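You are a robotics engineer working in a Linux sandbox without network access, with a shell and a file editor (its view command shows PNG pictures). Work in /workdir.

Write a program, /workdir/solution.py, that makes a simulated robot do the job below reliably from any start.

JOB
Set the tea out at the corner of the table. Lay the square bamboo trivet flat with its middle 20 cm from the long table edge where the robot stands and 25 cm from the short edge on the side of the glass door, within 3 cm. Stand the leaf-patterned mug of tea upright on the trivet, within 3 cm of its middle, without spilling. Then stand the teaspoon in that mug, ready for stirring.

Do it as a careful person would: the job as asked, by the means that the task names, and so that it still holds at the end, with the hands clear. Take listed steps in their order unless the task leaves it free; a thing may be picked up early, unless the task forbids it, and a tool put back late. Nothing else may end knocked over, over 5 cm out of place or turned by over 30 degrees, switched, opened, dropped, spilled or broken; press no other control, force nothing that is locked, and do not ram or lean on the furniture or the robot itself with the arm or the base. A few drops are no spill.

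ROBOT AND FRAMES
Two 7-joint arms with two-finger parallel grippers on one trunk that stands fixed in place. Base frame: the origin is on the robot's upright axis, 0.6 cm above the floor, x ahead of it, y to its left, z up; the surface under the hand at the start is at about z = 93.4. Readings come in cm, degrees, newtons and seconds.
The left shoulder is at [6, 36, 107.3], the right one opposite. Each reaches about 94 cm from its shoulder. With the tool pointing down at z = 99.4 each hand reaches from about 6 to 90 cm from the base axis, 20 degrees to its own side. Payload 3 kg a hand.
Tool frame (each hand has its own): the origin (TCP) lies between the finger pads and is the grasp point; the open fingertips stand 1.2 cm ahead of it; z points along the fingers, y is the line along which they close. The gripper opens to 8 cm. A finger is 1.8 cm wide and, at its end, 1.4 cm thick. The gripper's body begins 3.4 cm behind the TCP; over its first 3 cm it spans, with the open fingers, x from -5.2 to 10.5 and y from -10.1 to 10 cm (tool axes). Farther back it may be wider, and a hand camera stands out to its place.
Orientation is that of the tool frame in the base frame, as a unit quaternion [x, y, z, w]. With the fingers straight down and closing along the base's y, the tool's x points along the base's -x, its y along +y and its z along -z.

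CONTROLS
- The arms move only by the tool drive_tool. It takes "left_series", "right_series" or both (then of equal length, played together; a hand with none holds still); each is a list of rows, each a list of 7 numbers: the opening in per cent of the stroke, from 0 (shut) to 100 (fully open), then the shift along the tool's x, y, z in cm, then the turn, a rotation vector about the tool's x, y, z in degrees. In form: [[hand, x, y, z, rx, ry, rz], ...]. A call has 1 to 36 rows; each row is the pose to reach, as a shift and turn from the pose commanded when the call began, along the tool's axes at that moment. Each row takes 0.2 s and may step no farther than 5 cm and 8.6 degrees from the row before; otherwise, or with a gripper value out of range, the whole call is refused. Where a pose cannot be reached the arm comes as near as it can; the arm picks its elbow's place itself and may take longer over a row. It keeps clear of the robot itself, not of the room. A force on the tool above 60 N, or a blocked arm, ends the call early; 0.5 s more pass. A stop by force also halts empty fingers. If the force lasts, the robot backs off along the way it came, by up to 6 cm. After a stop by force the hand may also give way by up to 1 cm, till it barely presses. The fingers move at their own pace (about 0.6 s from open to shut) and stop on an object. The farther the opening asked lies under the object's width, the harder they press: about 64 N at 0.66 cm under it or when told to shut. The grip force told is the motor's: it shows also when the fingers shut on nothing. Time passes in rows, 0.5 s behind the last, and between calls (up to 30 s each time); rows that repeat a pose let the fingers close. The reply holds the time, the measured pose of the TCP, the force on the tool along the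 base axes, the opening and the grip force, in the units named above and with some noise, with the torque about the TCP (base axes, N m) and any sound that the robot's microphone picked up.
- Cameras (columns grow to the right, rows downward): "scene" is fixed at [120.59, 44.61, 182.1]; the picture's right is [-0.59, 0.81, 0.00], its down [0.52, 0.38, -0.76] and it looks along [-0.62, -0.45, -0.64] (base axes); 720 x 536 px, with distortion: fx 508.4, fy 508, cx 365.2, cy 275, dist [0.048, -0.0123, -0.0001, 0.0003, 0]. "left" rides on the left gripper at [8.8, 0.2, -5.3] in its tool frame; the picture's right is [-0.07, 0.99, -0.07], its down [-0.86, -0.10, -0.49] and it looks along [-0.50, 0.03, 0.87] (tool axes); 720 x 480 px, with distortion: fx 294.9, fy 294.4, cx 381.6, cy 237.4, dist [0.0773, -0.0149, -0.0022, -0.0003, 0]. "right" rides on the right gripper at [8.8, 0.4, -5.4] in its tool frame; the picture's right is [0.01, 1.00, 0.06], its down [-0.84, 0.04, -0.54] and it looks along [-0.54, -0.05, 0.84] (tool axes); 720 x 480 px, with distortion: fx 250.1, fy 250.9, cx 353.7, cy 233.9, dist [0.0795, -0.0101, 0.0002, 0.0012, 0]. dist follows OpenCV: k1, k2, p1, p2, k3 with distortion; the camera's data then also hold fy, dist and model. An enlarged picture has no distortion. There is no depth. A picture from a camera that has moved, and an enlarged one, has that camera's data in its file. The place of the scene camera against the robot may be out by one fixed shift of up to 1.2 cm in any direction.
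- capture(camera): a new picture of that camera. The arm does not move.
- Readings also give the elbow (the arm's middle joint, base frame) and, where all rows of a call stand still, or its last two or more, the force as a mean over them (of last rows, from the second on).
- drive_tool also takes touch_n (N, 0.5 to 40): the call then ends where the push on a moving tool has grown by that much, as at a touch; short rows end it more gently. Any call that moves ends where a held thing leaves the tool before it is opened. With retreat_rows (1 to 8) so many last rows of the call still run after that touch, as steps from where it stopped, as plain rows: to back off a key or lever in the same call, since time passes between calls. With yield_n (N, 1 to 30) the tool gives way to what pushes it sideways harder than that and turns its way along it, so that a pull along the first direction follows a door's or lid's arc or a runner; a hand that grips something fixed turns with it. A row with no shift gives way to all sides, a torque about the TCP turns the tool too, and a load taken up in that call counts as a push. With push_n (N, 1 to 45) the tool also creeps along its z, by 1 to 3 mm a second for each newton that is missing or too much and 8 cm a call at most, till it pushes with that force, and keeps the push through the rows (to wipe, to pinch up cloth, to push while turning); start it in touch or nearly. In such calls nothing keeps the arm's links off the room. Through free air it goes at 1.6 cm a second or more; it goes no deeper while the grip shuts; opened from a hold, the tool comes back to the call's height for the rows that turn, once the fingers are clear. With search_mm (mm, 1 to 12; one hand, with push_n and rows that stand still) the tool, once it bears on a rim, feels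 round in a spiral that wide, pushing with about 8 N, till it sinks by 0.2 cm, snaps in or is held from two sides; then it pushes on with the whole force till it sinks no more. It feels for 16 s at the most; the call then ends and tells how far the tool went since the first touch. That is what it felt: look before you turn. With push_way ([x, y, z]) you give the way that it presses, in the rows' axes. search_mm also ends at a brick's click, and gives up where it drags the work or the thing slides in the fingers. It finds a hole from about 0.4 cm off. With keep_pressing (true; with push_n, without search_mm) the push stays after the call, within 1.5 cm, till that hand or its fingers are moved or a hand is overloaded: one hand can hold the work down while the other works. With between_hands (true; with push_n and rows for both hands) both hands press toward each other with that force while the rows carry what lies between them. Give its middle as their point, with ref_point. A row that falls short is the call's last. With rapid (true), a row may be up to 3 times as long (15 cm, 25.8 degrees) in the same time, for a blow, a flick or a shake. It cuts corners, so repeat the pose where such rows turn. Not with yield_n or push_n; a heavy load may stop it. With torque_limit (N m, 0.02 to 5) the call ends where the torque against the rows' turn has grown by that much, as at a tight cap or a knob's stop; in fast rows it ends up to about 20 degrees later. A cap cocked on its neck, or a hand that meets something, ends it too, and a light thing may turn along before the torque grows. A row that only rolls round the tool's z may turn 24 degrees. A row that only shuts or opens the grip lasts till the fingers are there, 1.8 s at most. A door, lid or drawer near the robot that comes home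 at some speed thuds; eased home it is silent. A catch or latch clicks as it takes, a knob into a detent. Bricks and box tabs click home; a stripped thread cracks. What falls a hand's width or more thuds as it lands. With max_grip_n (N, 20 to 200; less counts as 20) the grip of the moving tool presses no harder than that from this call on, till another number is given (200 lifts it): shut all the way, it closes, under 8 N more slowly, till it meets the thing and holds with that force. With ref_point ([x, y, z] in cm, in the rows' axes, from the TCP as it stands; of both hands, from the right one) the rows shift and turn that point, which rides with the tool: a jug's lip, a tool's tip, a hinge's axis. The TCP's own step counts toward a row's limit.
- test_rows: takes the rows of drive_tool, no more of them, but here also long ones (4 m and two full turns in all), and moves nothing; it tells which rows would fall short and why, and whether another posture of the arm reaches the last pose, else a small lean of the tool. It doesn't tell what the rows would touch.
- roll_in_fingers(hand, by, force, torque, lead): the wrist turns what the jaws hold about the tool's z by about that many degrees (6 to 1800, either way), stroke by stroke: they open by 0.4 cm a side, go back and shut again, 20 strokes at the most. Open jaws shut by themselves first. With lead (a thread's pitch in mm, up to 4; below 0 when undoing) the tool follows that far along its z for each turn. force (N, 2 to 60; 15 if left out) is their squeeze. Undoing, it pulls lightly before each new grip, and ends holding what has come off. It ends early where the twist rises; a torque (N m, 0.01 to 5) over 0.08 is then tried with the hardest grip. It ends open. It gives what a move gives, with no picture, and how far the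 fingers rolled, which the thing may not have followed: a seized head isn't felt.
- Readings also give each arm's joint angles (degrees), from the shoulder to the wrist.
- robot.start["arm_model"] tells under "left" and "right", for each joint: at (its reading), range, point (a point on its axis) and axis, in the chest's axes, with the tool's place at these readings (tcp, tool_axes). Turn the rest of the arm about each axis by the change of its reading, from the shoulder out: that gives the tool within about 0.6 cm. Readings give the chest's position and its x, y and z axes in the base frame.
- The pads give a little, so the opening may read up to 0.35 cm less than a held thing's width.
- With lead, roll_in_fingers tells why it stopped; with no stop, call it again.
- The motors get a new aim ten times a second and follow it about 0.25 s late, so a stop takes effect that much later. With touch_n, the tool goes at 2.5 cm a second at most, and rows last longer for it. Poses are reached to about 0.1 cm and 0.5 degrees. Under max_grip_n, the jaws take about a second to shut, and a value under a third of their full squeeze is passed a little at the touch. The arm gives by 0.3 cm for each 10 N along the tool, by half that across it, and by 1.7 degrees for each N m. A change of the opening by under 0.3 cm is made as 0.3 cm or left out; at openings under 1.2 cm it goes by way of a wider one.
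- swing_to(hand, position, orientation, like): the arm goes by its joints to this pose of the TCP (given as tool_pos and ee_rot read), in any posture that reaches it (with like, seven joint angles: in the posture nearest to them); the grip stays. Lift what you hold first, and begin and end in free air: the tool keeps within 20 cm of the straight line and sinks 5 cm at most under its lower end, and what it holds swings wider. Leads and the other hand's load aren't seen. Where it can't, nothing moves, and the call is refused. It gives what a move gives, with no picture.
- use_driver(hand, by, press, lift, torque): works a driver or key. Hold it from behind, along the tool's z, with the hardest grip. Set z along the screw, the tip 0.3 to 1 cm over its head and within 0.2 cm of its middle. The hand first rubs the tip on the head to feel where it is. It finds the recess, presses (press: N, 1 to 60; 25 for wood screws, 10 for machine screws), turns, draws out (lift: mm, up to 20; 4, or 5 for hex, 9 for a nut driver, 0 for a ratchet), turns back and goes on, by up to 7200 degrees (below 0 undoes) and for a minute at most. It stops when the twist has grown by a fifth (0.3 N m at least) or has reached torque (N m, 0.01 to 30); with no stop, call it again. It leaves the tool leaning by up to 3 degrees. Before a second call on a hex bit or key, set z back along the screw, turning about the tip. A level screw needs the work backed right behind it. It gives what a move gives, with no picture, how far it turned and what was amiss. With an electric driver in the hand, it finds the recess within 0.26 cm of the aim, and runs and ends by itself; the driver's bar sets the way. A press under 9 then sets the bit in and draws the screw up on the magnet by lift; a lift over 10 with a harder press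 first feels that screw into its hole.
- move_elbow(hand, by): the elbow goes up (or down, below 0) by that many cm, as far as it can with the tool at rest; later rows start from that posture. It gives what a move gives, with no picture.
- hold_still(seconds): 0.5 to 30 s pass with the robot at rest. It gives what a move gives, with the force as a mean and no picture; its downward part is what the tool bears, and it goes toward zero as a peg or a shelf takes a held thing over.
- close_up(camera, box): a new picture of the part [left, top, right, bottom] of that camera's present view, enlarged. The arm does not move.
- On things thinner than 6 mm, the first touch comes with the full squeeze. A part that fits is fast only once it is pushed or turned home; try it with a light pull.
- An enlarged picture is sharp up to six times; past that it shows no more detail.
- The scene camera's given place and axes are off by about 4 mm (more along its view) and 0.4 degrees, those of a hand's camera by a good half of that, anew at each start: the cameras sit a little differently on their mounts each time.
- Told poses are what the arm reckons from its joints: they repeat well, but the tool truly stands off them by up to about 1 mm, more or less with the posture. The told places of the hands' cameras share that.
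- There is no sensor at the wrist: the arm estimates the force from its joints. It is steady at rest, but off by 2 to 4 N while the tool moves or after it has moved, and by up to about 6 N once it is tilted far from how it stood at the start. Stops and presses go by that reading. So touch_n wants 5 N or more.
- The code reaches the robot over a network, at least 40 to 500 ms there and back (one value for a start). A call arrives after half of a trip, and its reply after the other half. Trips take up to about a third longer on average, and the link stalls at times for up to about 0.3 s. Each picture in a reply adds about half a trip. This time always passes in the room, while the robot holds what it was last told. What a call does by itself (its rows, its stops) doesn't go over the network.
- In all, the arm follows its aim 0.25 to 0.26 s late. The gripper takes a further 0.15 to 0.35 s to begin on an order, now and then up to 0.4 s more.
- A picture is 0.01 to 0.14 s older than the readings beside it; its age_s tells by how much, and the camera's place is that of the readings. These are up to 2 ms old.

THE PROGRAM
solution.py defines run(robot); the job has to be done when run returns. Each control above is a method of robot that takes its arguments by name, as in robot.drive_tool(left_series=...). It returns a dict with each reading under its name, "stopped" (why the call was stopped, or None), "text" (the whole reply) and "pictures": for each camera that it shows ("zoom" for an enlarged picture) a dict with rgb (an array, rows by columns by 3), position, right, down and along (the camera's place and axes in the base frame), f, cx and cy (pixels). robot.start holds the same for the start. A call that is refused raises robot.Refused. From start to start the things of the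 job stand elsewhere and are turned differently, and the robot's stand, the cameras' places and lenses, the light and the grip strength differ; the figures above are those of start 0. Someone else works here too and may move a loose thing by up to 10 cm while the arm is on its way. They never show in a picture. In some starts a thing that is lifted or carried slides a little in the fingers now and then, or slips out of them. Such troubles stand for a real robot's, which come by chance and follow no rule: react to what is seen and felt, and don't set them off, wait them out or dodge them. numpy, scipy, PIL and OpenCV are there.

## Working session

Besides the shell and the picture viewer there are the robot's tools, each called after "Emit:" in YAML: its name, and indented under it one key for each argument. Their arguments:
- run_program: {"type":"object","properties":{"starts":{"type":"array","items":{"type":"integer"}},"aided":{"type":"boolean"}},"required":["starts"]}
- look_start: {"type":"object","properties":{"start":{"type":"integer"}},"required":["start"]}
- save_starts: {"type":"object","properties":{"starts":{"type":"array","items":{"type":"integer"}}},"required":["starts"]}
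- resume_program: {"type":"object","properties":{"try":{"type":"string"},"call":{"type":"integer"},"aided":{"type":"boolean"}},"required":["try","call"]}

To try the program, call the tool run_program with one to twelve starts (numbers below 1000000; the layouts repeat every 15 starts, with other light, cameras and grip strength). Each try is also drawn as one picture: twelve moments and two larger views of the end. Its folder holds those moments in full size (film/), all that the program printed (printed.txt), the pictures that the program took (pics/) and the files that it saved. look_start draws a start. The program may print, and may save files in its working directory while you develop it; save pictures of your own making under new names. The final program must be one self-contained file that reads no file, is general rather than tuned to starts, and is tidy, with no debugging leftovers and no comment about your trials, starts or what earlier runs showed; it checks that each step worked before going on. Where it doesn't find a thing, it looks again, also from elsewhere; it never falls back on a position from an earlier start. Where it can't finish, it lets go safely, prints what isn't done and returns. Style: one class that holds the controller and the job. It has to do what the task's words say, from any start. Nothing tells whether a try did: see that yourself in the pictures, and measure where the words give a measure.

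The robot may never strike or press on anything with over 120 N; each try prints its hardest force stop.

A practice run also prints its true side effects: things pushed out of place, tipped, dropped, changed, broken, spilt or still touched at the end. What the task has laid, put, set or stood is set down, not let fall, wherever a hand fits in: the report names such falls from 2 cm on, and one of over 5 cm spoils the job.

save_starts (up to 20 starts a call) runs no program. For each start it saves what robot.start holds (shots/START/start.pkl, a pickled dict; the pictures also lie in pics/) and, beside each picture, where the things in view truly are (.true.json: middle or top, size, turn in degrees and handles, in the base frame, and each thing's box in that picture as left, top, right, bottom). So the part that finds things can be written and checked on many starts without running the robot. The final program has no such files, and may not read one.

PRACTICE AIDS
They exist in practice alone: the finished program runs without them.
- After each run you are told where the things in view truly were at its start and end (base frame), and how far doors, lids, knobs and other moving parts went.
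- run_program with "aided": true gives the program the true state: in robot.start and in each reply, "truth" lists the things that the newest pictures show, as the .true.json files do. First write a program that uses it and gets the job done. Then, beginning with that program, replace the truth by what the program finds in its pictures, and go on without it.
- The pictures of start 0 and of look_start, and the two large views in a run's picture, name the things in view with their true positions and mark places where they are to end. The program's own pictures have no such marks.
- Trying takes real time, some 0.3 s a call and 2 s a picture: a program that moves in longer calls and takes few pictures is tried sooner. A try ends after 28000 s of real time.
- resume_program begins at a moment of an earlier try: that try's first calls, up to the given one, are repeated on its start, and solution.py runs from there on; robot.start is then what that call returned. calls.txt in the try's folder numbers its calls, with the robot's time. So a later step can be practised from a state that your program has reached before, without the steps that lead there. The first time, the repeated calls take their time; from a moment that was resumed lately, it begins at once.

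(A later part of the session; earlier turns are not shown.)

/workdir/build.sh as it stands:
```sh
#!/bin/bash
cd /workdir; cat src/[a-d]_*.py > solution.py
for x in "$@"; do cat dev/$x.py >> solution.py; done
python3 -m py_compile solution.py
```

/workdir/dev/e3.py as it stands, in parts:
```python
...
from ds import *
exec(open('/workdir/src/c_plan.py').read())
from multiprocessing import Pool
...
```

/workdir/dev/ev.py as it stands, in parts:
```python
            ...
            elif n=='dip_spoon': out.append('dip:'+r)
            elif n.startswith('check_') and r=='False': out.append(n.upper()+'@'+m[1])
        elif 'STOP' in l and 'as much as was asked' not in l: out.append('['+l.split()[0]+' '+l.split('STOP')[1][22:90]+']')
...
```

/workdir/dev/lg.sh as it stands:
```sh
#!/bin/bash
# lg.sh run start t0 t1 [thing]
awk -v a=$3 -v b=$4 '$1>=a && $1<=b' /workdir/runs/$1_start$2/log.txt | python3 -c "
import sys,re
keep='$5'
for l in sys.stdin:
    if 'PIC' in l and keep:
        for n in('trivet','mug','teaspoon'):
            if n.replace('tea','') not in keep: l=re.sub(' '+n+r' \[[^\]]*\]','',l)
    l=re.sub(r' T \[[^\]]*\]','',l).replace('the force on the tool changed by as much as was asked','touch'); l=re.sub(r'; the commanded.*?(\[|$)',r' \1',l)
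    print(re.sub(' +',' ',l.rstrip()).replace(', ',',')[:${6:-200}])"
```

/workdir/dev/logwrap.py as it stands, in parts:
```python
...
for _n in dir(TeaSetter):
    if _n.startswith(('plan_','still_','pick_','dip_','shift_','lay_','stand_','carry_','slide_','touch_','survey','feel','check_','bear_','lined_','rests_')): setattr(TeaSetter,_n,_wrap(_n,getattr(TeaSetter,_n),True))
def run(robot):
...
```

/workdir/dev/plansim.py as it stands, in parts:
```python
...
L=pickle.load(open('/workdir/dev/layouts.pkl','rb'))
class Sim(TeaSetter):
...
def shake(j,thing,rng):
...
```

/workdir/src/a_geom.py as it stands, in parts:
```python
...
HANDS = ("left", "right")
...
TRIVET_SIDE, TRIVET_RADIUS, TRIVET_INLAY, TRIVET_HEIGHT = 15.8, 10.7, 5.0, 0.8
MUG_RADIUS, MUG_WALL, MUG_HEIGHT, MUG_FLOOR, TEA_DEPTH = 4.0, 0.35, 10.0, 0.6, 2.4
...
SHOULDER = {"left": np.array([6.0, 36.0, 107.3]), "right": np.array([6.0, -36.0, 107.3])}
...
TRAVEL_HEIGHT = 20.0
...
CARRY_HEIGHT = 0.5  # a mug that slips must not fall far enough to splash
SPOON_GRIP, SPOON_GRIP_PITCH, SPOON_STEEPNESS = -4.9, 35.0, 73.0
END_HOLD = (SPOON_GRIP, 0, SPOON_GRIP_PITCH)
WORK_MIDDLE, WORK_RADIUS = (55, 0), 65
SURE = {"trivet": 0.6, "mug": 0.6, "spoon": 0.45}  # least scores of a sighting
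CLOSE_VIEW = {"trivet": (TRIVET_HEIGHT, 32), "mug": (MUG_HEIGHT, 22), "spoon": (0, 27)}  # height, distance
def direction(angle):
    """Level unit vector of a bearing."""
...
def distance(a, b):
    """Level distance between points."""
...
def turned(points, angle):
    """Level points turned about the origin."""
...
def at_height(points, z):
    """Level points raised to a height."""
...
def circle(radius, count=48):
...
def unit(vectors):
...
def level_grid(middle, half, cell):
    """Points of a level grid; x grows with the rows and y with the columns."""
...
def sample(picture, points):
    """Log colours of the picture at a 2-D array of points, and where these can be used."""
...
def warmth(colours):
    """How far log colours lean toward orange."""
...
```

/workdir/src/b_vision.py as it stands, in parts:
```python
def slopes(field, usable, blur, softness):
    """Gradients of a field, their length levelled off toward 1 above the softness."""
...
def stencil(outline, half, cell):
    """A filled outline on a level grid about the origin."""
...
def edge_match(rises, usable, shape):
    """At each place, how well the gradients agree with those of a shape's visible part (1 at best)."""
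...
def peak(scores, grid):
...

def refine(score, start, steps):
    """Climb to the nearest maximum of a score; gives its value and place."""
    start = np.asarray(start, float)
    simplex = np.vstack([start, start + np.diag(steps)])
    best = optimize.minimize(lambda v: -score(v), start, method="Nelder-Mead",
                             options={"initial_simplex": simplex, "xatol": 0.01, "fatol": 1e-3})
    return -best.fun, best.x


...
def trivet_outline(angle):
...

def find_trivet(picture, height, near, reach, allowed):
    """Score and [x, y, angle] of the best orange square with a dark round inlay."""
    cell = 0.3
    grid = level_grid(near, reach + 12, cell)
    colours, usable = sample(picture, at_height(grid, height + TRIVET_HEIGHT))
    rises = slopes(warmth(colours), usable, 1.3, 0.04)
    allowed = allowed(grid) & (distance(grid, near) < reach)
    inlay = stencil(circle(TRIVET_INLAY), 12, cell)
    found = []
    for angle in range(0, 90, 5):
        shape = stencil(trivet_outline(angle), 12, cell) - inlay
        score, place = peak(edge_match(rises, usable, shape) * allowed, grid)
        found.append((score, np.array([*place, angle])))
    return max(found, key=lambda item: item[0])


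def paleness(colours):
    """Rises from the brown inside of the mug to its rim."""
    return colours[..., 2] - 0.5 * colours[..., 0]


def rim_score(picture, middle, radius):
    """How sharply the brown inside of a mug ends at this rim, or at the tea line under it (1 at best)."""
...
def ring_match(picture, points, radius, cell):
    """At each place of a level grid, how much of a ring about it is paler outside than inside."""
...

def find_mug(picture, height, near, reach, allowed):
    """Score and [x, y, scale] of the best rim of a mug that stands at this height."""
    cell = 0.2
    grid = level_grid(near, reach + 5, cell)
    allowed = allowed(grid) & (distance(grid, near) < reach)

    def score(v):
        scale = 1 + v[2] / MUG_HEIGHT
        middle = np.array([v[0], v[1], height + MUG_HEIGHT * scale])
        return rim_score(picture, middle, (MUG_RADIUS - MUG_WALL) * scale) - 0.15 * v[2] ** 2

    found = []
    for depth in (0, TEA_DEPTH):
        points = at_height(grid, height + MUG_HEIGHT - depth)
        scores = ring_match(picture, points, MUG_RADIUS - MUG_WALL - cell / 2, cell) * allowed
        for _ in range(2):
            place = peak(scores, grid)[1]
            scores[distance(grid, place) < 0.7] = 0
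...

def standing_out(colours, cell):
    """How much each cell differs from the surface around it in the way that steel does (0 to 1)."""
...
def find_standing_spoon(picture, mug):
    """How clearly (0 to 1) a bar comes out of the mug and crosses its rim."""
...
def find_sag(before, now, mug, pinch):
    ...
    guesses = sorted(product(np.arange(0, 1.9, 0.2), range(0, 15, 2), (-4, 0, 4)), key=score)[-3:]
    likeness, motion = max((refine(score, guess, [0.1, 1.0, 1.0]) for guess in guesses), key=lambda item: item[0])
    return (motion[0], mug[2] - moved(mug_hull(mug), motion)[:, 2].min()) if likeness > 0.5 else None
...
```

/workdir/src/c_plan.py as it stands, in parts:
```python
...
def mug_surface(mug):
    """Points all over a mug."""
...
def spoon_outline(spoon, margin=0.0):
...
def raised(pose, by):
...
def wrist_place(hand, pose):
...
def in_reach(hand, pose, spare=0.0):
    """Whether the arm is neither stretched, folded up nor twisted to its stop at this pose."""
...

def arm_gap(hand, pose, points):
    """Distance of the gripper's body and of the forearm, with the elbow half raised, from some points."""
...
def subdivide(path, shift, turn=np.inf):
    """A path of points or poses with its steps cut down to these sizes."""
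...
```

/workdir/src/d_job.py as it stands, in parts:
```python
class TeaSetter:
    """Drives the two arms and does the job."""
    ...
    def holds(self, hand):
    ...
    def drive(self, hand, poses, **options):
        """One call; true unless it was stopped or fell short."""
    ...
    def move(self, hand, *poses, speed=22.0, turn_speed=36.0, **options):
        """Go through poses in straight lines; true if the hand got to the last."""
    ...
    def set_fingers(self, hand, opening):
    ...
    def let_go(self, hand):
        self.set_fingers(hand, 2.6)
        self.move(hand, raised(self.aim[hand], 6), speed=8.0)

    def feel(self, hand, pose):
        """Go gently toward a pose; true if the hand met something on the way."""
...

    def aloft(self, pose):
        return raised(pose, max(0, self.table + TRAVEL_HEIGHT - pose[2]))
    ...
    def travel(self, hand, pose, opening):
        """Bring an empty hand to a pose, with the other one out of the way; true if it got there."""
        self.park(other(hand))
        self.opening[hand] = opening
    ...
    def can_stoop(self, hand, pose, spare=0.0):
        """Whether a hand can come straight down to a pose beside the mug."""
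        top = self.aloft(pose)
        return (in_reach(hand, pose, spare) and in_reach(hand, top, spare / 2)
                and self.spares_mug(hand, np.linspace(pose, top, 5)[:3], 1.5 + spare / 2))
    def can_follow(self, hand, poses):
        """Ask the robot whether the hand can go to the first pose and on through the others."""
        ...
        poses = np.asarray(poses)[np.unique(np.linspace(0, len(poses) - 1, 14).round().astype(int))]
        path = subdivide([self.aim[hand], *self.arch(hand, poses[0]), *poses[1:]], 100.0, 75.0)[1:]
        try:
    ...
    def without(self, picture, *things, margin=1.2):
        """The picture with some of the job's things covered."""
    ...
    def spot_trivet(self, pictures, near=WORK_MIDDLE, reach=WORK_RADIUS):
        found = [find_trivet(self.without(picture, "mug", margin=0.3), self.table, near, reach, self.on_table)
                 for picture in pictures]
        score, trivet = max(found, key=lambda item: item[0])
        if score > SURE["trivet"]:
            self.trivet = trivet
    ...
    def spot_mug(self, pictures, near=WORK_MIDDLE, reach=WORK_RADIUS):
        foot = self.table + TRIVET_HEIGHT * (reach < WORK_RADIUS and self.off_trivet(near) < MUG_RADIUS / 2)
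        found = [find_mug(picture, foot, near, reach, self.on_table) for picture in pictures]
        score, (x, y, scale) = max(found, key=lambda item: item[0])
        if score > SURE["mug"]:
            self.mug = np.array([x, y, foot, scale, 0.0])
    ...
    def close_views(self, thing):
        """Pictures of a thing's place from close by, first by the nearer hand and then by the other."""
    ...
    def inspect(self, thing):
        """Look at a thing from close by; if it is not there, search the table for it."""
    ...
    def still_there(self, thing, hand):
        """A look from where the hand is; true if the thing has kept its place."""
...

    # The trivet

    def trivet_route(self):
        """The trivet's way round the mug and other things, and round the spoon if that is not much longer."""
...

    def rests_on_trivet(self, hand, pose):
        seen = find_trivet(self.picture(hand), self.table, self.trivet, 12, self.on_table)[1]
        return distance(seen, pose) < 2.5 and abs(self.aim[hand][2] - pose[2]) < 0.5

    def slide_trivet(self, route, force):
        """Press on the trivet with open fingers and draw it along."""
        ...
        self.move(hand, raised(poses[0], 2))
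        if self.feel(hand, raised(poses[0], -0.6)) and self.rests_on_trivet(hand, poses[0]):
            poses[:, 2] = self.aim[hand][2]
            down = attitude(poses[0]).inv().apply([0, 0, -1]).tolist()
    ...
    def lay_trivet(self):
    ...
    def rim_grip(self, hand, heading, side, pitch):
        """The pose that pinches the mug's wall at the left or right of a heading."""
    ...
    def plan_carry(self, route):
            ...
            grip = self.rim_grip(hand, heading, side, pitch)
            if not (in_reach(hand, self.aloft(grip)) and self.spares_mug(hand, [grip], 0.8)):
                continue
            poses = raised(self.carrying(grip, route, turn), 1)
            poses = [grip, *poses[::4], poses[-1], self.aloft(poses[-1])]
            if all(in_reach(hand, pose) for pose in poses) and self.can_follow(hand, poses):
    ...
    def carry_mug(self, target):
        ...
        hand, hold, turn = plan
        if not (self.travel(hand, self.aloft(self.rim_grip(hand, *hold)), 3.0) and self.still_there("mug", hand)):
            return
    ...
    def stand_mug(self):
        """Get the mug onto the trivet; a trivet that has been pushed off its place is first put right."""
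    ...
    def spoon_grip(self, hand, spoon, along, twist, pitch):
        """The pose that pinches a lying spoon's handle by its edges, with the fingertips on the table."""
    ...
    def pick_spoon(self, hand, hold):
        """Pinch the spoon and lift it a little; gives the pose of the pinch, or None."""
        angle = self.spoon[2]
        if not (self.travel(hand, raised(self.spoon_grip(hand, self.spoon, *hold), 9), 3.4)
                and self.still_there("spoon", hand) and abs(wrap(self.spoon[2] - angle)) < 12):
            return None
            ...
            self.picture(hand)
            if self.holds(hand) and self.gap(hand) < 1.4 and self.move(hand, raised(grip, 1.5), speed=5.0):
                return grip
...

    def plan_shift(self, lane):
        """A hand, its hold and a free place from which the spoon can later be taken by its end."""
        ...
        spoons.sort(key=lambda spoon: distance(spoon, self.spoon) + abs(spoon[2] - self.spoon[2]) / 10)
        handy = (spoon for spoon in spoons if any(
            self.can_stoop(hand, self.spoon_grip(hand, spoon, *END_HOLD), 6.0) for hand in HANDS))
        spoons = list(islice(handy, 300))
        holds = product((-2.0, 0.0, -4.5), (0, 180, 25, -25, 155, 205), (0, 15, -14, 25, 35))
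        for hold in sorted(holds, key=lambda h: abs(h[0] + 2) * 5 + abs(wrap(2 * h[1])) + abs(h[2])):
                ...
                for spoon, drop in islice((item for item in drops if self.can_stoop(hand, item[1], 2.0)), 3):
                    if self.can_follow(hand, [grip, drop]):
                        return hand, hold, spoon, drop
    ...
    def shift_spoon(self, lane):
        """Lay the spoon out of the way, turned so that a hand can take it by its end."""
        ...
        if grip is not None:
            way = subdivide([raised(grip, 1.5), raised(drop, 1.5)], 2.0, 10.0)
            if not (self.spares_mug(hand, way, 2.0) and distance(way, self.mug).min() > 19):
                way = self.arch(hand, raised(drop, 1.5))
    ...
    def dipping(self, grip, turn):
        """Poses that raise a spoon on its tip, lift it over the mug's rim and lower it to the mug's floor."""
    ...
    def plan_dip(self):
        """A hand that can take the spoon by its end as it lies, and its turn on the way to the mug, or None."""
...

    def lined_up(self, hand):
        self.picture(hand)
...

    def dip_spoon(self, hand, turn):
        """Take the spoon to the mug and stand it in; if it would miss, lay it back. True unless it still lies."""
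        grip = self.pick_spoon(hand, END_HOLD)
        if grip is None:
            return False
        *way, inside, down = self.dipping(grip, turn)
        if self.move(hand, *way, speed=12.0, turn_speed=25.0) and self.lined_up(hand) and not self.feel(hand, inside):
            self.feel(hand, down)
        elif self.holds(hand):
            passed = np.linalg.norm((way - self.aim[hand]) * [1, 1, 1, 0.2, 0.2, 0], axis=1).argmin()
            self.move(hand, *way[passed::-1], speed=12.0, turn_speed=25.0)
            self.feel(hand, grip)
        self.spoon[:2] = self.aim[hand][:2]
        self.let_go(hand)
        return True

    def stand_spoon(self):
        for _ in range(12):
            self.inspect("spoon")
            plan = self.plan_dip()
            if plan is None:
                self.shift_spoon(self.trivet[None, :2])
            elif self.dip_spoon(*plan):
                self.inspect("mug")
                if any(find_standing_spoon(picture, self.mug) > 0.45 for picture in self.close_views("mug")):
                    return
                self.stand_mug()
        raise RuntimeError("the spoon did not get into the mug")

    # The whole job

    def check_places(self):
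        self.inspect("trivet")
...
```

View /workdir/pics/a.png

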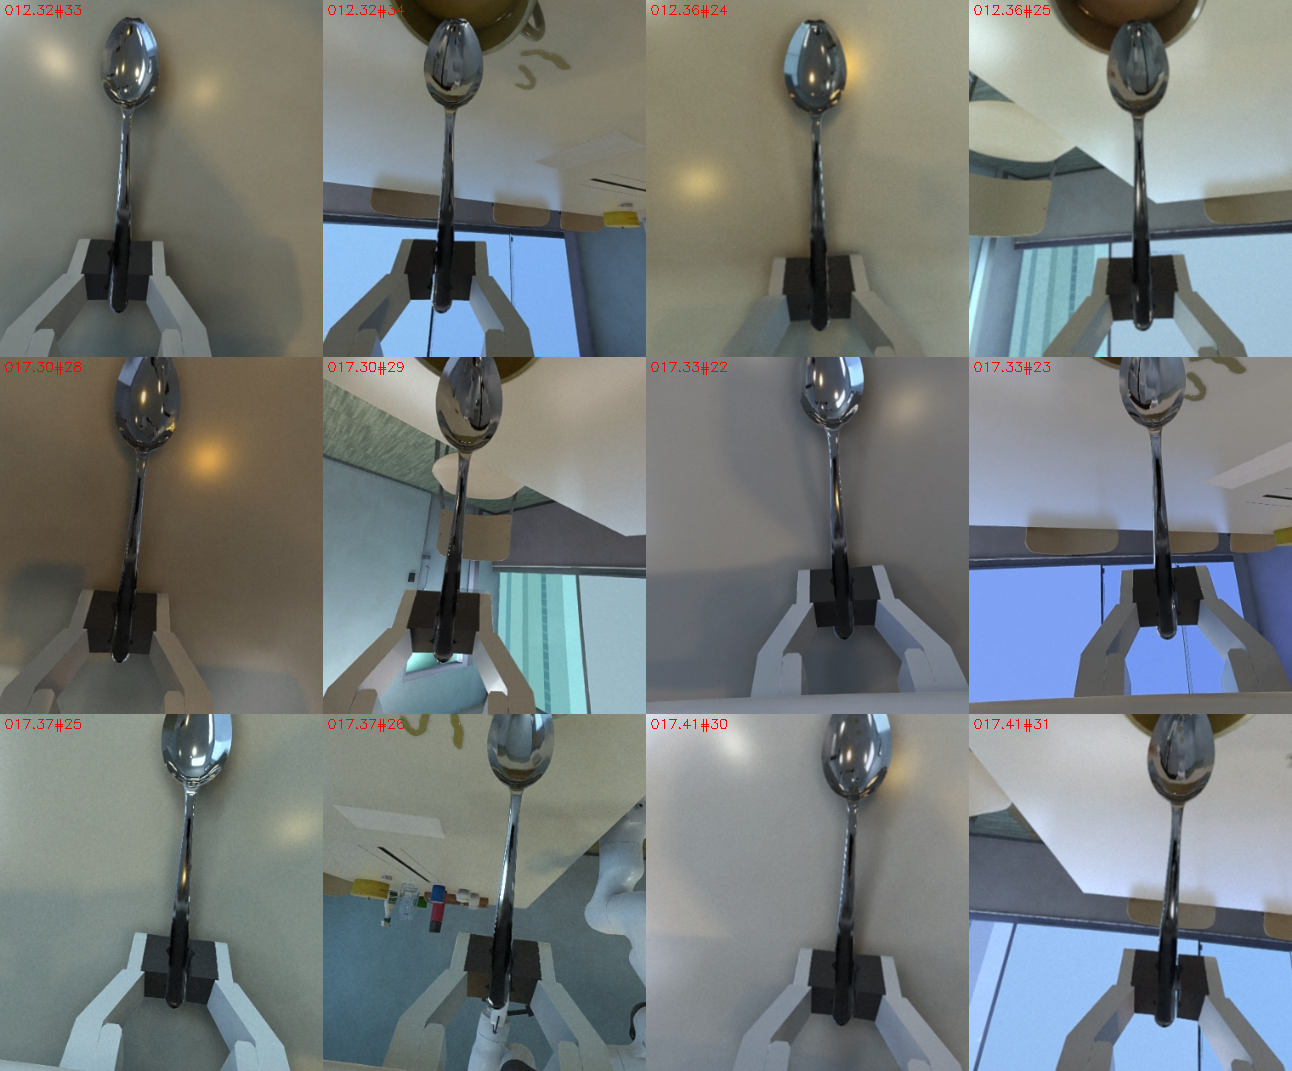

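```bash
cd /workdir && python3 - <<'E'
def sub(p,*pairs):
    s=open(p).read()
    for a,b in pairs:
        assert s.count(a)==1,(s.count(a),a)
        s=s.replace(a,b)
    open(p,'w').write(s)
import inspect
open('dev/sub.py','w').write('''def sub(p,*pairs):
    s=open('/workdir/'+p).read()
    for a,b in pairs:
        assert s.count(a)==1,(s.count(a),a)
        s=s.replace(a,b)
    open('/workdir/'+p,'w').write(s)
def between(p,a,b,new):
    s=open('/workdir/'+p).read(); i=s.index(a); k=s.index(b,i)
    open('/workdir/'+p,'w').write(s[:i]+new+s[k:])
''')
E
cd dev && python3 - <<'E'
from sub import *
between('src/b_vision.py','def find_trivet','def paleness','''def find_trivet(pictures, height, near, reach, allowed):
    """Score and [x, y, angle] of the best orange square with a dark round inlay."""
    cell = 0.3
    grid = level_grid(near, reach + 12, cell)
    allowed = allowed(grid) & (distance(grid, near) < reach)
    inlay = stencil(circle(TRIVET_INLAY), 12, cell)
    found = []
    for picture in pictures:
        colours, usable = sample(picture, at_height(grid, height + TRIVET_HEIGHT))
        rises = slopes(warmth(colours), usable, 1.3, 0.04)
        for angle in range(0, 90, 5):
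            shape = stencil(trivet_outline(angle), 12, cell) - inlay
            score, place = peak(edge_match(rises, usable, shape) * allowed, grid)
            found.append((score, np.array([*place, angle])))
    return best_of(found)


''')
between('src/b_vision.py','def find_mug','def standing_out','''def find_mug(pictures, height, near, reach, allowed):
    """Score and [x, y, scale] of the best rim of a mug that stands at this height."""
    cell = 0.2
    grid = level_grid(near, reach + 5, cell)
    allowed = allowed(grid) & (distance(grid, near) < reach)

    def fitted(picture, place):
        def score(v):
            middle = np.array([v[0], v[1], height + MUG_HEIGHT * v[2]])
            return rim_score(picture, middle, (MUG_RADIUS - MUG_WALL) * v[2]) - 15 * (v[2] - 1) ** 2

        return refine(score, [*place, 1.0], [0.15, 0.15, -0.02])

    found = []
    for picture, depth in product(pictures, (0, TEA_DEPTH)):
        points = at_height(grid, height + MUG_HEIGHT - depth)
        scores = ring_match(picture, points, MUG_RADIUS - MUG_WALL - cell / 2, cell) * allowed
        for _ in range(2):
            place = peak(scores, grid)[1]
            scores[distance(grid, place) < 0.7] = 0
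            found.append(fitted(picture, place))
    return best_of(found)


''')
sub('src/b_vision.py',
 ('''[1:]))
    return max(found, key=lambda item: item[0])''','''[1:]))
    return best_of(found)'''),
 ("max((refine(score, guess, [0.1, 1.0, 1.0]) for guess in guesses), key=lambda item: item[0])","best_of(refine(score, guess, [0.1, 1.0, 1.0]) for guess in guesses)"),
 ('''def refine(score''','''def best_of(scored):
    return max(scored, key=lambda item: item[0])


def refine(score'''))
sub('src/c_plan.py',('''def arm_gap(''','''def drawn_in(hand, pose):
    """The pose, brought nearer to the shoulder if the arm would be stretched."""
    arm = wrist_place(hand, pose) - SHOULDER[hand]
    return pose - [*unit(arm[:2]) * 1.1 * max(np.linalg.norm(arm) - 69, 0), 0, 0, 0, 0]


def arm_gap('''))
between('src/d_job.py','    def aloft','    def fly','''    def aloft(self, hand, pose):
        return drawn_in(hand, raised(pose, max(0, self.table + TRAVEL_HEIGHT - pose[2])))

    def arch(self, hand, pose):
        """The way to a pose over everything on the table."""
        high = subdivide([self.aloft(hand, self.aim[hand]), self.aloft(hand, pose)], 20.0, 25.0)
        return [*(drawn_in(hand, step) for step in high), pose]

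''')
sub('src/d_job.py',
 ("self.move(hand, raised(self.aim[hand], 6), speed=8.0)","self.move(hand, drawn_in(hand, raised(self.aim[hand], 6)), speed=8.0)"),
 ('''        """Bring an empty hand to a pose, with the other one out of the way; true if it got there."""
''','''        """Bring an empty hand to a pose or near it, with the other one out of the way; true if it got there."""
        pose = drawn_in(hand, pose)
'''),
 ('''        """Whether a hand can come straight down to a pose beside the mug."""
        top = self.aloft(pose)
        return (in_reach(hand, pose, spare) and in_reach(hand, top, spare / 2)''','''        """Whether a hand can come down to a pose beside the mug."""
        top = self.aloft(hand, pose)
        return (in_reach(hand, pose, spare) and in_reach(hand, top)'''),
 ("*poses[1:]], 100.0, 75.0)[1:]","*poses[1:]], 100.0, 75.0)[1:]"),
 ("in_reach(hand, self.aloft(grip)) and","in_reach(hand, grip, 0.5) and"),
 ("poses[-1], self.aloft(poses[-1])]","poses[-1], self.aloft(hand, poses[-1])]"),
 ('''        if not (self.travel(hand, self.aloft(self.rim_grip(hand, *hold)), 3.0) and self.still_there("mug", hand)):''',
  '''        if not (self.travel(hand, raised(self.rim_grip(hand, *hold), 11), 3.0) and self.still_there("mug", hand)):'''),
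 ('''        found = [find_trivet(self.without(picture, "mug", margin=0.3), self.table, near, reach, self.on_table)
                 for picture in pictures]
        score, trivet = max(found, key=lambda item: item[0])
''','''        pictures = [self.without(picture, "mug", margin=0.3) for picture in pictures]
        score, trivet = find_trivet(pictures, self.table, near, reach, self.on_table)
'''),
 ('''        found = [find_mug(picture, foot, near, reach, self.on_table) for picture in pictures]
        score, (x, y, scale) = max(found, key=lambda item: item[0])
''','''        score, (x, y, scale) = find_mug(pictures, foot, near, reach, self.on_table)
'''),
 ('''    def rests_on_trivet(self, hand, pose):
        seen = find_trivet(self.picture(hand), self.table, self.trivet, 12, self.on_table)[1]
        return distance(seen, pose) < 2.5 and abs(self.aim[hand][2] - pose[2]) < 0.5

''',''),
 ('''        if self.feel(hand, raised(poses[0], -0.6)) and self.rests_on_trivet(hand, poses[0]):
''','''        if (self.feel(hand, raised(poses[0], -0.6)) and abs(self.aim[hand][2] - poses[0, 2]) < 0.5
                and self.at_hand(hand, find_trivet, self.trivet, self.table)):
'''),
 ('''    # The trivet

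''','''    def at_hand(self, hand, find, place, height):
        """Whether a thing at the fingers, of which only a part shows, fits best at its expected place."""
        return distance(find([self.picture(hand)], height, place, 10, self.on_table)[1], place) < 2.0

    # The trivet

'''),
 ("if self.can_follow(hand, [grip, drop]):","if self.can_follow(hand, [grip]) and self.can_follow(hand, [drop]):"),
 ('''            way = subdivide([raised(grip, 1.5), raised(drop, 1.5)], 2.0, 10.0)
''','''            way = [drawn_in(hand, raised(pose, 1.5)) for pose in subdivide([grip, drop], 2.0, 10.0)]
'''))
between('src/d_job.py','    def lined_up','    # The whole job','''    def dip_spoon(self, hand, turn):
        """Take the spoon to the mug and stand it in, or lay it back if it would miss; true if it may be in."""
        grip = self.pick_spoon(hand, END_HOLD)
        if grip is None:
            return False
        *way, inside, down = self.dipping(grip, turn)
        if (self.at_hand(hand, find_spoon, self.spoon, self.table + SPOON_LIFT)
                and self.move(hand, *way, speed=12.0, turn_speed=25.0) and not self.feel(hand, inside)
                and self.at_hand(hand, find_mug, self.mug, self.mug[2])):
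            self.feel(hand, down)
        elif self.holds(hand):
            passed = np.linalg.norm((way - self.aim[hand]) * [1, 1, 1, 0.2, 0.2, 0], axis=1).argmin()
            if self.move(hand, *way[passed::-1], speed=12.0, turn_speed=25.0):
                self.feel(hand, grip)
        self.spoon[:2] = self.aim[hand][:2]
        self.let_go(hand)
        return distance(self.spoon, self.mug) < 12

    def stand_spoon(self):
        for _ in range(12):
            self.inspect("spoon")
            plan = self.plan_dip()
            if plan is None:
                self.shift_spoon(self.trivet[None, :2])
            elif self.dip_spoon(*plan):
                self.inspect("mug")
                if any(find_standing_spoon(view, self.mug) > SURE["standing spoon"] for view in self.close_views("mug")):
                    return
                self.stand_mug()
        raise RuntimeError("the spoon did not get into the mug")

''')
s=open('/workdir/src/d_job.py').read()
s=s.replace("raised(grip, 1.5)","raised(grip, SPOON_LIFT)").replace("raised(pose, 1.5)","raised(pose, SPOON_LIFT)").replace("raised(drop, 1.5)","raised(drop, SPOON_LIFT)")
open('/workdir/src/d_job.py','w').write(s)
sub('src/a_geom.py',('"spoon": 0.45}','"spoon": 0.45, "standing spoon": 0.62}'),("SPOON_GRIP, SPOON_GRIP_PITCH, SPOON_STEEPNESS = -4.9, 35.0, 73.0","SPOON_GRIP, SPOON_GRIP_PITCH, SPOON_LIFT, SPOON_STEEPNESS = -4.9, 35.0, 1.5, 73.0"))
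sub('dev/logwrap.py',("'rests_')","'at_hand')"))
sub('dev/ev.py',("elif n.startswith('check_')","elif n.startswith(('check_','at_hand'))"))
E
export OMP_NUM_THREADS=1 OPENBLAS_NUM_THREADS=1; (timeout 500 python3 plansim.py 0 150 > /tmp/p1.txt & timeout 500 python3 plansim.py 150 300 > /tmp/p2.txt; wait); cat /tmp/p1.txt /tmp/p2.txt | cut -c1-230
```

```text
0 0 1s Tl68/68p25 Mr56p-30 Sl(-2.0,0,0) Dr0
1 1 2s Tl28/28 Mr40p0 Sl(-2.0,0,0) Dl-45
2 2 1s Tl53/53p25 Sl(-2.0,0,0) Mr54p-20 Dl-30
3 3 2s Tl49/49 Mr25p0 Sr(0.0,0,-14) Dr30
4 4 1s Tl23/23 Sr(-2.0,0,0) Mr39p0 Dl105
5 5 2s Sr(-2.0,0,0) Tr58/58 Mr41p0 Dr0
6 6 0s Tl53/53 Mr28p0 Dr60
7 7 1s Sr(-2.0,0,0) Tl76/76p25 Mr24p0 Dr0
8 8 3s Sr(-2.0,0,0) Tr62/62 Mr62p0 Sr(-2.0,0,0) Dr0
9 9 1s Sr(-2.0,0,0) Tl71/71 Mr49p-10 Dr0
10 10 1s Sr(-2.0,0,0) Tl78/78 Mr45p0 Dr0
11 11 1s Mr12p0 Tr46/46 Mr25p0 Dl-30
12 12 1s Tl82/82 Ml55p-10 Dr15
13 13 6s Tr60/60 Mr19p0 Sr(-2.0,0,0) Sr(-2.0,0,0) Sr(-2.0,0,0) Sr(-2.0,0,0) FAIL spoon loop
14 14 1s Tl75/75 Mr34p0 Dr-45
19 4 6s Tl23/23 mug>[77.7 -0.9 94.4] Sr(-2.0,0,0) Mr39p-10 Sr(-2.0,0,0) Sr(-2.0,0,0) Sr(-2.0,0,0) Sr(-2.0,0,0) FAIL spoon loop
28 13 7s Tr60/60 mug>[ 65.5 -37.4  93.7] Mr22p0 Sr(-2.0,0,0) Sr(-2.0,0,0) Sr(-2.0,0,0) Sr(-2.0,0,0) FAIL spoon loop
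33 3 2s Tl49/49 Mr25p0 spoon>[ 86.8  -8.4 150. ] FAIL no hand can get at the spoon
34 4 5s spoon>[ 51.   -6.9 -24. ] Sr(-2.0,0,0) Tl20/20 Mr39p0 Sl(-2.0,0,0) Sl(-2.0,0,0) Sl(-2.0,0,0) Sl(-2.0,0,0) FAIL spoon loop
43 13 6s Tr60/60 Mr19p0 spoon>[  82.4  -15.3 -150. ] Sr(-2.0,0,-14) Sr(-2.0,0,0) Sr(-2.0,0,0) Sr(-2.0,0,0) FAIL spoon loop
58 13 6s trivet>[ 44.1  20.3 152. ] Tr55/55 Mr19p0 Sr(-2.0,0,0) Sr(-2.0,0,0) Sr(-2.0,0,0) Sr(-2.0,0,0) FAIL spoon loop
73 13 6s Tr60/60 mug>[ 63.9 -22.3  93.7] Mr20p0 Sr(-2.0,0,0) Sr(-2.0,0,0) Sr(-2.0,0,0) Sr(-2.0,0,0) FAIL spoon loop
79 4 5s Tl23/23 Sr(-2.0,0,0) Mr39p0 spoon>[ 66.6   1.5 -26.4] Sl(-2.0,0,0) Sl(-2.0,0,0) Sl(-2.0,0,0) Sl(-2.0,0,0) FAIL spoon loop
88 13 6s spoon>[  80.4  -11.6 -150. ] Tr60/60 Mr19p0 Sr(0.0,0,0) Sr(-2.0,0,0) Sr(-2.0,0,0) Sr(-2.0,0,0) FAIL spoon loop
89 14 4s Tl75/75 Mr34p0 spoon>[ 59.6 -17.5  -4. ] Sr(-2.0,0,0) Sr(-2.0,0,0) Sr(-2.0,0,0) Sr(-2.0,0,0) FAIL spoon loop
99 9 0s trivet>[46.8 31.5 42. ] FAIL no hand can get at the spoon
103 13 6s trivet>[ 40.7  30.1 152. ] Tr66/66 Mr19p0 Sr(-2.0,0,0) Sr(-2.0,0,0) Sr(-2.0,0,0) Sr(-2.0,0,0) FAIL spoon loop
118 13 6s Tr60/60 mug>[ 63.  -18.6  93.7] Mr23p0 Sr(-2.0,0,0) Sr(-2.0,0,0) Sr(-2.0,0,0) Sr(-2.0,0,0) FAIL spoon loop
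124 4 5s Tl23/23 Sr(-2.0,0,0) Mr39p0 spoon>[ 72.3   1.7 -26.7] Sl(-2.0,0,0) Sl(-2.0,0,0) Sl(-2.0,0,0) Sl(-2.0,0,0) FAIL spoon loop
148 13 6s trivet>[ 45.7  22.1 152. ] Tr57/57 Mr19p0 Sr(-2.0,0,0) Sr(-2.0,0,0) Sr(-2.0,0,0) Sr(-2.0,0,0) FAIL spoon loop
154 4 6s Tl23/23 mug>[81.3 -2.7 94.4] Sr(-2.0,0,0) Mr42p-20 Sr(-2.0,0,0) Sr(-2.0,0,0) Sr(-2.0,0,0) Sr(-2.0,0,0) FAIL spoon loop
163 13 6s Tr60/60 mug>[ 64.7 -19.3  93.7] Mr23p0 Sr(-2.0,0,0) Sr(-2.0,0,0) Sr(-2.0,0,0) Sr(-2.0,0,0) FAIL spoon loop
178 13 6s Tr60/60 Mr19p0 spoon>[  82.5  -15.7 -150. ] Sr(-2.0,0,-14) Sr(-2.0,0,0) Sr(-2.0,0,0) Sr(-2.0,0,0) FAIL spoon loop
179 14 4s Tl75/75 Mr34p0 spoon>[ 70.  -11.2  -4. ] Sr(-2.0,0,0) Sr(-2.0,0,0) Sr(-2.0,0,0) Sr(-2.0,0,0) FAIL spoon loop
193 13 7s trivet>[ 45.4  30.3 152. ] Tr64/64 Mr19p0 Sr(-2.0,0,0) Sr(-2.0,0,0) Sr(-2.0,0,0) Sr(-2.0,0,0) FAIL spoon loop
208 13 7s Tr60/60 mug>[ 71.1 -31.4  93.7] Mr26p0 Sr(-2.0,0,0) Sr(-2.0,0,0) Sr(-2.0,0,0) Sr(-2.0,0,0) FAIL spoon loop
213 3 5s Tl49/49 Mr25p0 spoon>[ 73.8   0.2 150. ] Sr(-2.0,0,0) Sl(-2.0,0,0) Sl(-2.0,0,0) Sl(-2.0,0,0) FAIL spoon loop
214 4 5s spoon>[ 65.1  -5.7 -24. ] Tl20/20 Mr45p0 Sr(-2.0,0,0) Sr(-2.0,0,0) Sr(-2.0,0,0) Sr(-2.0,0,0) FAIL spoon loop
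218 8 6s Sr(-2.0,0,0) Tr62/62 Mr62p0 spoon>[ 69.3 -30.3 -34.8] Sr(-2.0,0,0) Sr(-2.0,0,0) Sr(-2.0,0,0) Sr(-2.0,0,0) FAIL spoon loop
238 13 6s trivet>[ 43.7  19.2 152. ] Tr55/55 Mr19p0 Sr(-2.0,0,0) Sr(-2.0,0,0) Sr(-2.0,0,0) Sr(-2.0,0,0) FAIL spoon loop
253 13 6s mug>[ 60.1 -35.1  93.7] Tr61/61 Mr16p0 Sr(-2.0,0,0) Sr(-2.0,0,0) Sr(-2.0,0,0) Sr(-2.0,0,0) FAIL spoon loop
259 4 4s Tl23/23 Sr(-2.0,0,0) Mr39p0 spoon>[ 58.9  -1.9 -22.8] Sr(-2.0,0,0) Sl(-2.0,0,0) Sl(-2.0,0,0) Sl(-2.0,0,0) FAIL spoon loop
279 9 0s trivet>[42.4 29.3 42. ] FAIL no hand can get at the spoon
283 13 6s trivet>[ 46.5  24.3 152. ] Tr59/59 Mr19p0 Sr(-2.0,0,0) Sr(-2.0,0,0) Sr(-2.0,0,0) Sr(-2.0,0,0) FAIL spoon loop
298 13 6s Tr60/60 mug>[ 60.4 -32.3  93.7] Mr16p0 Sr(-2.0,0,0) Sr(-2.0,0,0) Sr(-2.0,0,0) Sr(-2.0,0,0) FAIL spoon loop
```

```bash
cd /workdir/dev && python3 - <<'E'
from sub import *
sub('src/d_job.py',
('''        handy = (spoon for spoon in spoons if any(
            self.can_stoop(hand, self.spoon_grip(hand, spoon, *END_HOLD), 6.0) for hand in HANDS))
        spoons = list(islice(handy, 300))
''','''        spoons = list(islice((spoon for spoon in spoons if any(self.handy(hand, spoon) for hand in HANDS)), 300))
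'''),
('''    def plan_shift(self, lane):''','''    def handy(self, hand, spoon):
        """Whether a hand could take a spoon that lay so by its end and raise it, with reach to spare."""
        grip = self.spoon_grip(hand, spoon, *END_HOLD)
        return self.can_stoop(hand, grip, 6.0) and all(in_reach(hand, pose, 5.0) for pose in self.dipping(grip, 0)[:-3])

    def plan_shift(self, lane):'''))
E
export OMP_NUM_THREADS=1 OPENBLAS_NUM_THREADS=1; (timeout 550 python3 plansim.py 0 200 > /tmp/p1.txt & timeout 550 python3 plansim.py 200 400 > /tmp/p2.txt; wait); cat /tmp/p1.txt /tmp/p2.txt | cut -c1-200
```

```text
0 0 3s Tl68/68p25 Mr56p-30 Sl(-2.0,0,0) Dl0
1 1 3s Tl28/28 Mr40p0 Sl(-2.0,0,0) Dl-15
2 2 3s Tl53/53p25 Sl(-2.0,0,0) Mr54p-20 Dl-30
3 3 3s Tl49/49 Mr25p0 Sr(0.0,0,-14) Dl0
4 4 6s Tl23/23 Sr(-2.0,0,0) Mr39p0 Sl(-2.0,0,0) Dl0
5 5 2s Sr(-2.0,0,0) Tr58/58 Mr41p0 Dr0
6 6 0s Tl53/53 Mr28p0 Dr60
7 7 2s Sr(-2.0,0,0) Tl76/76p25 Mr24p0 Dr0
8 8 1s Sr(-2.0,0,0) Tr62/62 Mr43p0 Dr0
9 9 1s Sr(-2.0,0,0) Tl71/71 Mr49p-10 Dr0
10 10 2s Sr(-2.0,0,0) Tl78/78 Mr45p0 Dr0
11 11 1s Mr12p0 Tr46/46 Mr25p0 Dl-30
12 12 1s Tl82/82 Ml55p-10 Dr15
13 13 3s Tr60/60 Mr19p0 Sr(-2.0,0,0) Dr0
14 14 0s Tl75/75 Mr34p0 Dr-45
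33 3 3s Tl49/49 Mr25p0 spoon>[ 86.8  -8.4 150. ] FAIL no hand can get at the spoon
99 9 0s trivet>[46.8 31.5 42. ] FAIL no hand can get at the spoon
279 9 0s trivet>[42.4 29.3 42. ] FAIL no hand can get at the spoon
369 9 0s trivet>[40.6 38.6 42. ] FAIL no hand can get at the spoon
```

```bash
cd /workdir/dev && python3 - <<'E'
from sub import *
sub('src/d_job.py',
('''        spoons = list(islice((spoon for spoon in spoons if any(self.handy(hand, spoon) for hand in HANDS)), 300))
        holds = product((-2.0, 0.0, -4.5), (0, 180, 25, -25, 155, 205), (0, 15, -14, 25, 35))
''','''        handy = (spoon for spoon in spoons if any(self.handy(hand, spoon) for hand in HANDS))
        spoons = [*islice(handy, 300), *spoons[:100]]
        holds = product((-2.0, 0.0, -4.5), (0, 25, -25, 50, -50, 180, 155, 205, 130, 230), (0, 15, -14, 25, 35))
'''),
('''        angle = self.spoon[2]
        if not (self.travel(hand, raised(self.spoon_grip(hand, self.spoon, *hold), 9), 3.4)
''','''        angle, opening = self.spoon[2], 3.4 + 3.3 * abs(direction(hold[1])[1])
        if not (self.travel(hand, raised(self.spoon_grip(hand, self.spoon, *hold), 9), opening)
'''))
E
export OMP_NUM_THREADS=1; for k in 33 99 279 369; do python3 plansim.py $k $((k+1)); done
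cat > x_stop.py <<'E'


def run(robot):
    j=TeaSetter(robot); h='left'; base=j.aim[h].copy(); rng=np.random.default_rng(0)
    j.move(h,raised(base,2))
    for op in (8.0,5.5):
        j.set_fingers(h,op); n=[]
        for k in range(24):
            here=j.aim[h].copy(); here[2]=base[2]
            j.feel(h,raised(here,-0.6))
            j.drive(h,[j.aim[h]]*3,push_n=12,push_way=[0,0,1])
            if j.state['stopped']: n.append('push')
            to=base+[*rng.uniform(-6,0,2),0,0,0,0]; to[2]=j.aim[h][2]
            j.move(h,to,speed=8.0,push_n=12,push_way=[0,0,1])
            if j.state['stopped']: n.append('slide')
            j.move(h,raised(j.aim[h],2),speed=8.0)
            if j.state['stopped']: n.append('up')
        print(op,n)
E
cd ..; ./build.sh x_stop
```

```text
33 3 3s Tl49/49 Mr25p0 spoon>[ 86.8  -8.4 150. ] FAIL no hand can get at the spoon
99 9 3s trivet>[46.8 31.5 42. ] FAIL no hand can get at the spoon
279 9 3s trivet>[42.4 29.3 42. ] FAIL no hand can get at the spoon
369 9 3s trivet>[40.6 38.6 42. ] Sr(-4.5,0,35) Tl74/74 Mr49p-10 FAIL no hand can get at the spoon
```

Emit:
resume_program:
  try: "017_start44"
  call: 22

```text
start 44: the program ran to its end; ended at 444 s after 243 calls; force stops 0; side effects: the hand isn't clear of trivet; picture: runs/018_start44/film.png
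truly, at the start (base frame, cm): bamboo trivet middle [52.8, 39.5, 94.3], turned 115.0 degrees; table's near right corner top [36.4, -20.7, 93.9], turned -96.0 degrees; leaf-patterned mug middle [71.3, -37.7, 98.9], turned -81.0 degrees; bamboo trivet top [52.8, 39.5, 94.7], turned 117.0 degrees; teaspoon middle [60.6, -8.9, 94.6], turned -4.0 degrees; paper napkin middle [75.1, 16.7, 94.0], its own corners [[65.2, 25.4, 94.1], [62.4, 13.3, 94.0], [85.0, 8.0, 94.0], [87.8, 20.2, 94.0]], 100% lying open
truly, at the end (base frame, cm): bamboo trivet middle [56.1, 38.6, 94.3], turned 113.0 degrees; table's near right corner top [36.4, -20.7, 93.9], turned -96.0 degrees; leaf-patterned mug middle [71.3, -37.7, 98.9], turned -81.0 degrees; bamboo trivet top [56.1, 38.6, 94.7], turned 115.0 degrees; teaspoon middle [60.6, -8.9, 94.6], turned -4.0 degrees; paper napkin middle [75.1, 16.7, 94.0], its own corners [[65.2, 25.4, 94.1], [62.4, 13.3, 94.0], [85.0, 8.0, 94.0], [87.8, 20.2, 94.0]], 100% lying open
8.0 []
5.5 []
```

```bash
cd /workdir/dev && cat > v5.py <<'E'
from plansim import *
ims=[]
for k in map(int,sys.argv[1:]):
    rng=np.random.default_rng(k); np.random.seed(k); j=Sim(L[k%15]); w=[None,'trivet','mug','spoon'][0 if k<15 else 1+(k//15)%3]
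    try:
        if w=='trivet' or (w and rng.random()<.3): shake(j,w,rng); w=None
        j.lay_trivet()
        if w=='mug': shake(j,w,rng)
        j.stand_mug()
        if w=='spoon': shake(j,w,rng)
        j.stand_spoon()
    except RuntimeError as e: pass
    im=np.full((440,560,3),255,np.uint8); P=lambda p:np.int32(np.c_[280-4*np.atleast_2d(p)[:,1],420-4*np.atleast_2d(p)[:,0]])
    cv2.polylines(im,[P(j.corner[:2]+turned([[90,0],[0,0],[0,130]],j.corner[2]))],False,(0,0,0))
    for p in P(j.clutter): cv2.circle(im,tuple(p),1,(150,150,150))
    for p in P(mug_surface(j.mug)): cv2.circle(im,tuple(p),1,(0,150,0))
    cv2.polylines(im,[P(trivet_outline(j.trivet[2])+j.trivet[:2])],True,(0,120,255)); cv2.polylines(im,[P(spoon_outline(j.spoon))],True,(255,0,0))
    cv2.polylines(im,[P(j.trivet_route())],False,(0,0,255))
    for h in HANDS: cv2.circle(im,tuple(P(SHOULDER[h])[0]),5,(0,0,0))
    ims.append(im)
cv2.imwrite('/workdir/pics/a.png',np.hstack(ims))
E
python3 v5.py 33 99 369
```

```text
(no output)
```

View /workdir/pics/a.png

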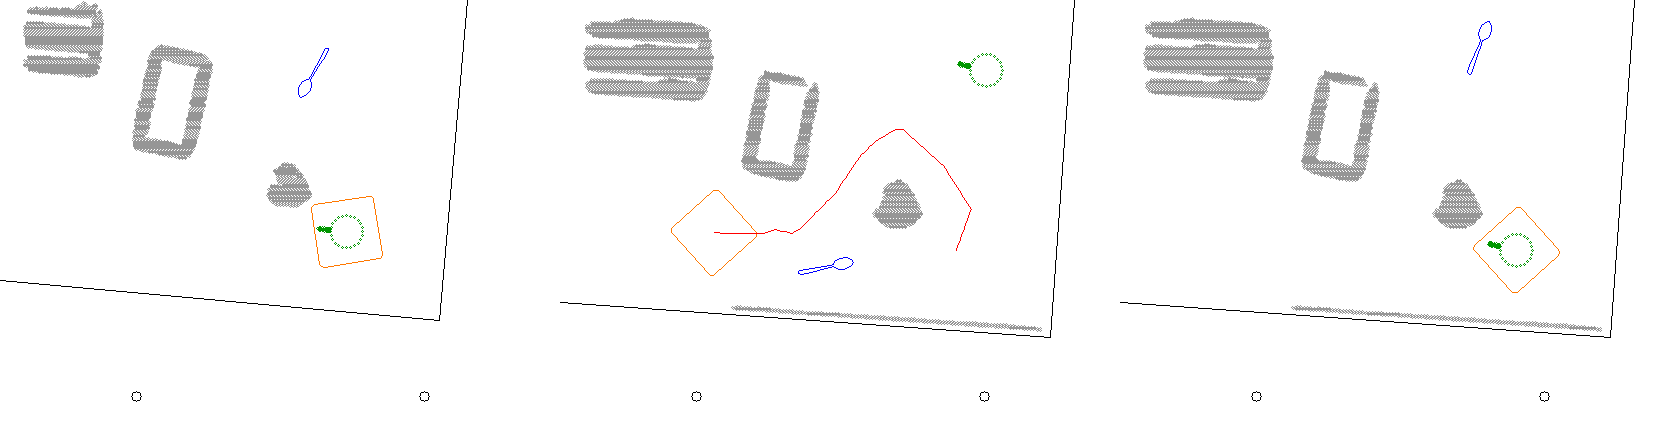

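```bash
cd /workdir && dev/lg.sh 017 34 78 88 spoon 200; dev/lg.sh 012 37 47 57 spoon 200; echo; grep -h -A3 "PIC.* pick_spoon" runs/017_start*/log.txt runs/012_start*/log.txt | grep -o "gap [0-9.]* [0-9.]* HELD.*foot [-0-9.]*" | awk '$NF<1.6' | sed 's/HELD teaspoon//' | sort | paste - - | column -t -s$'\t' | cut -c1-150
```

```text
 79.8 #35 PIC10 right still_there teaspoon [58.9,-7.7,95.1,-24.0,0.0,94.4,95.9]
 79.8 find_spoon -> (0.68,[ 59.18 -7.69 336.66])
 79.8 still_there (spoon,right) -> True
 79.8 #36 drive r [57.34,-6.91,97.5] F [-0.8,-1.2,0.3] gap 3.43 0.0
 82.0 #37 drive r [57.38,-6.9,95.7] F [-2.0,-1.7,3.8] gap 3.43 0.0 ['touch_n']
 84.3 feel (right,[ 57.34 -6.9 95.59 336.66 0. 0. ]) -> False
 84.3 #38 drive r [57.39,-6.87,95.7] F [-0.8,-0.8,4.2] gap 0.66 22.6 HELD teaspoon [1.8 0. 0.5] tilt 1 foot -0.1
 86.1 #39 PIC11 right pick_spoon teaspoon [59.0,-7.6,95.2,-25.0,1.0,94.4,95.9]
 86.1 #40 drive r [57.37,-6.85,97.12] F [-0.6,-1.5,-0.5] gap 0.0 16.9 STOP stopped in row 4 (right hand): the held thing left the tool
 50.0 #22 PIC6 right still_there teaspoon [28.7,-15.1,93.9,-92.0,0.0,93.2,94.7]
 50.0 find_spoon -> (0.72,[ 28.57 -15.25 267.66])
 50.0 still_there (spoon,right) -> True
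 50.0 #23 drive r [28.7,-13.32,96.4] F [-0.1,-1.8,0.6] gap 3.44 0.1
 51.8 #24 drive r [28.7,-13.21,94.51] F [-1.3,-0.8,1.8] gap 3.44 0.0 ['touch_n']
 54.0 feel (right,[ 28.65 -13.25 94.45 267.66 0. 0. ]) -> False
 54.0 #25 drive r [28.68,-13.19,94.51] F [-2.8,0.4,2.4] gap 0.67 24.0 HELD teaspoon [ 1.9 -0. 0.6] tilt 1 foot -0.1
 55.6 #26 PIC7 right pick_spoon teaspoon [28.6,-15.1,93.9,-92.0,1.0,93.2,94.7]
 55.6 #27 drive r [28.64,-13.23,95.97] F [-0.5,-0.2,-0.6] gap 0.0 17.3 STOP stopped in row 4 (right hand): the held thing left the tool
bash: column: command not found
```

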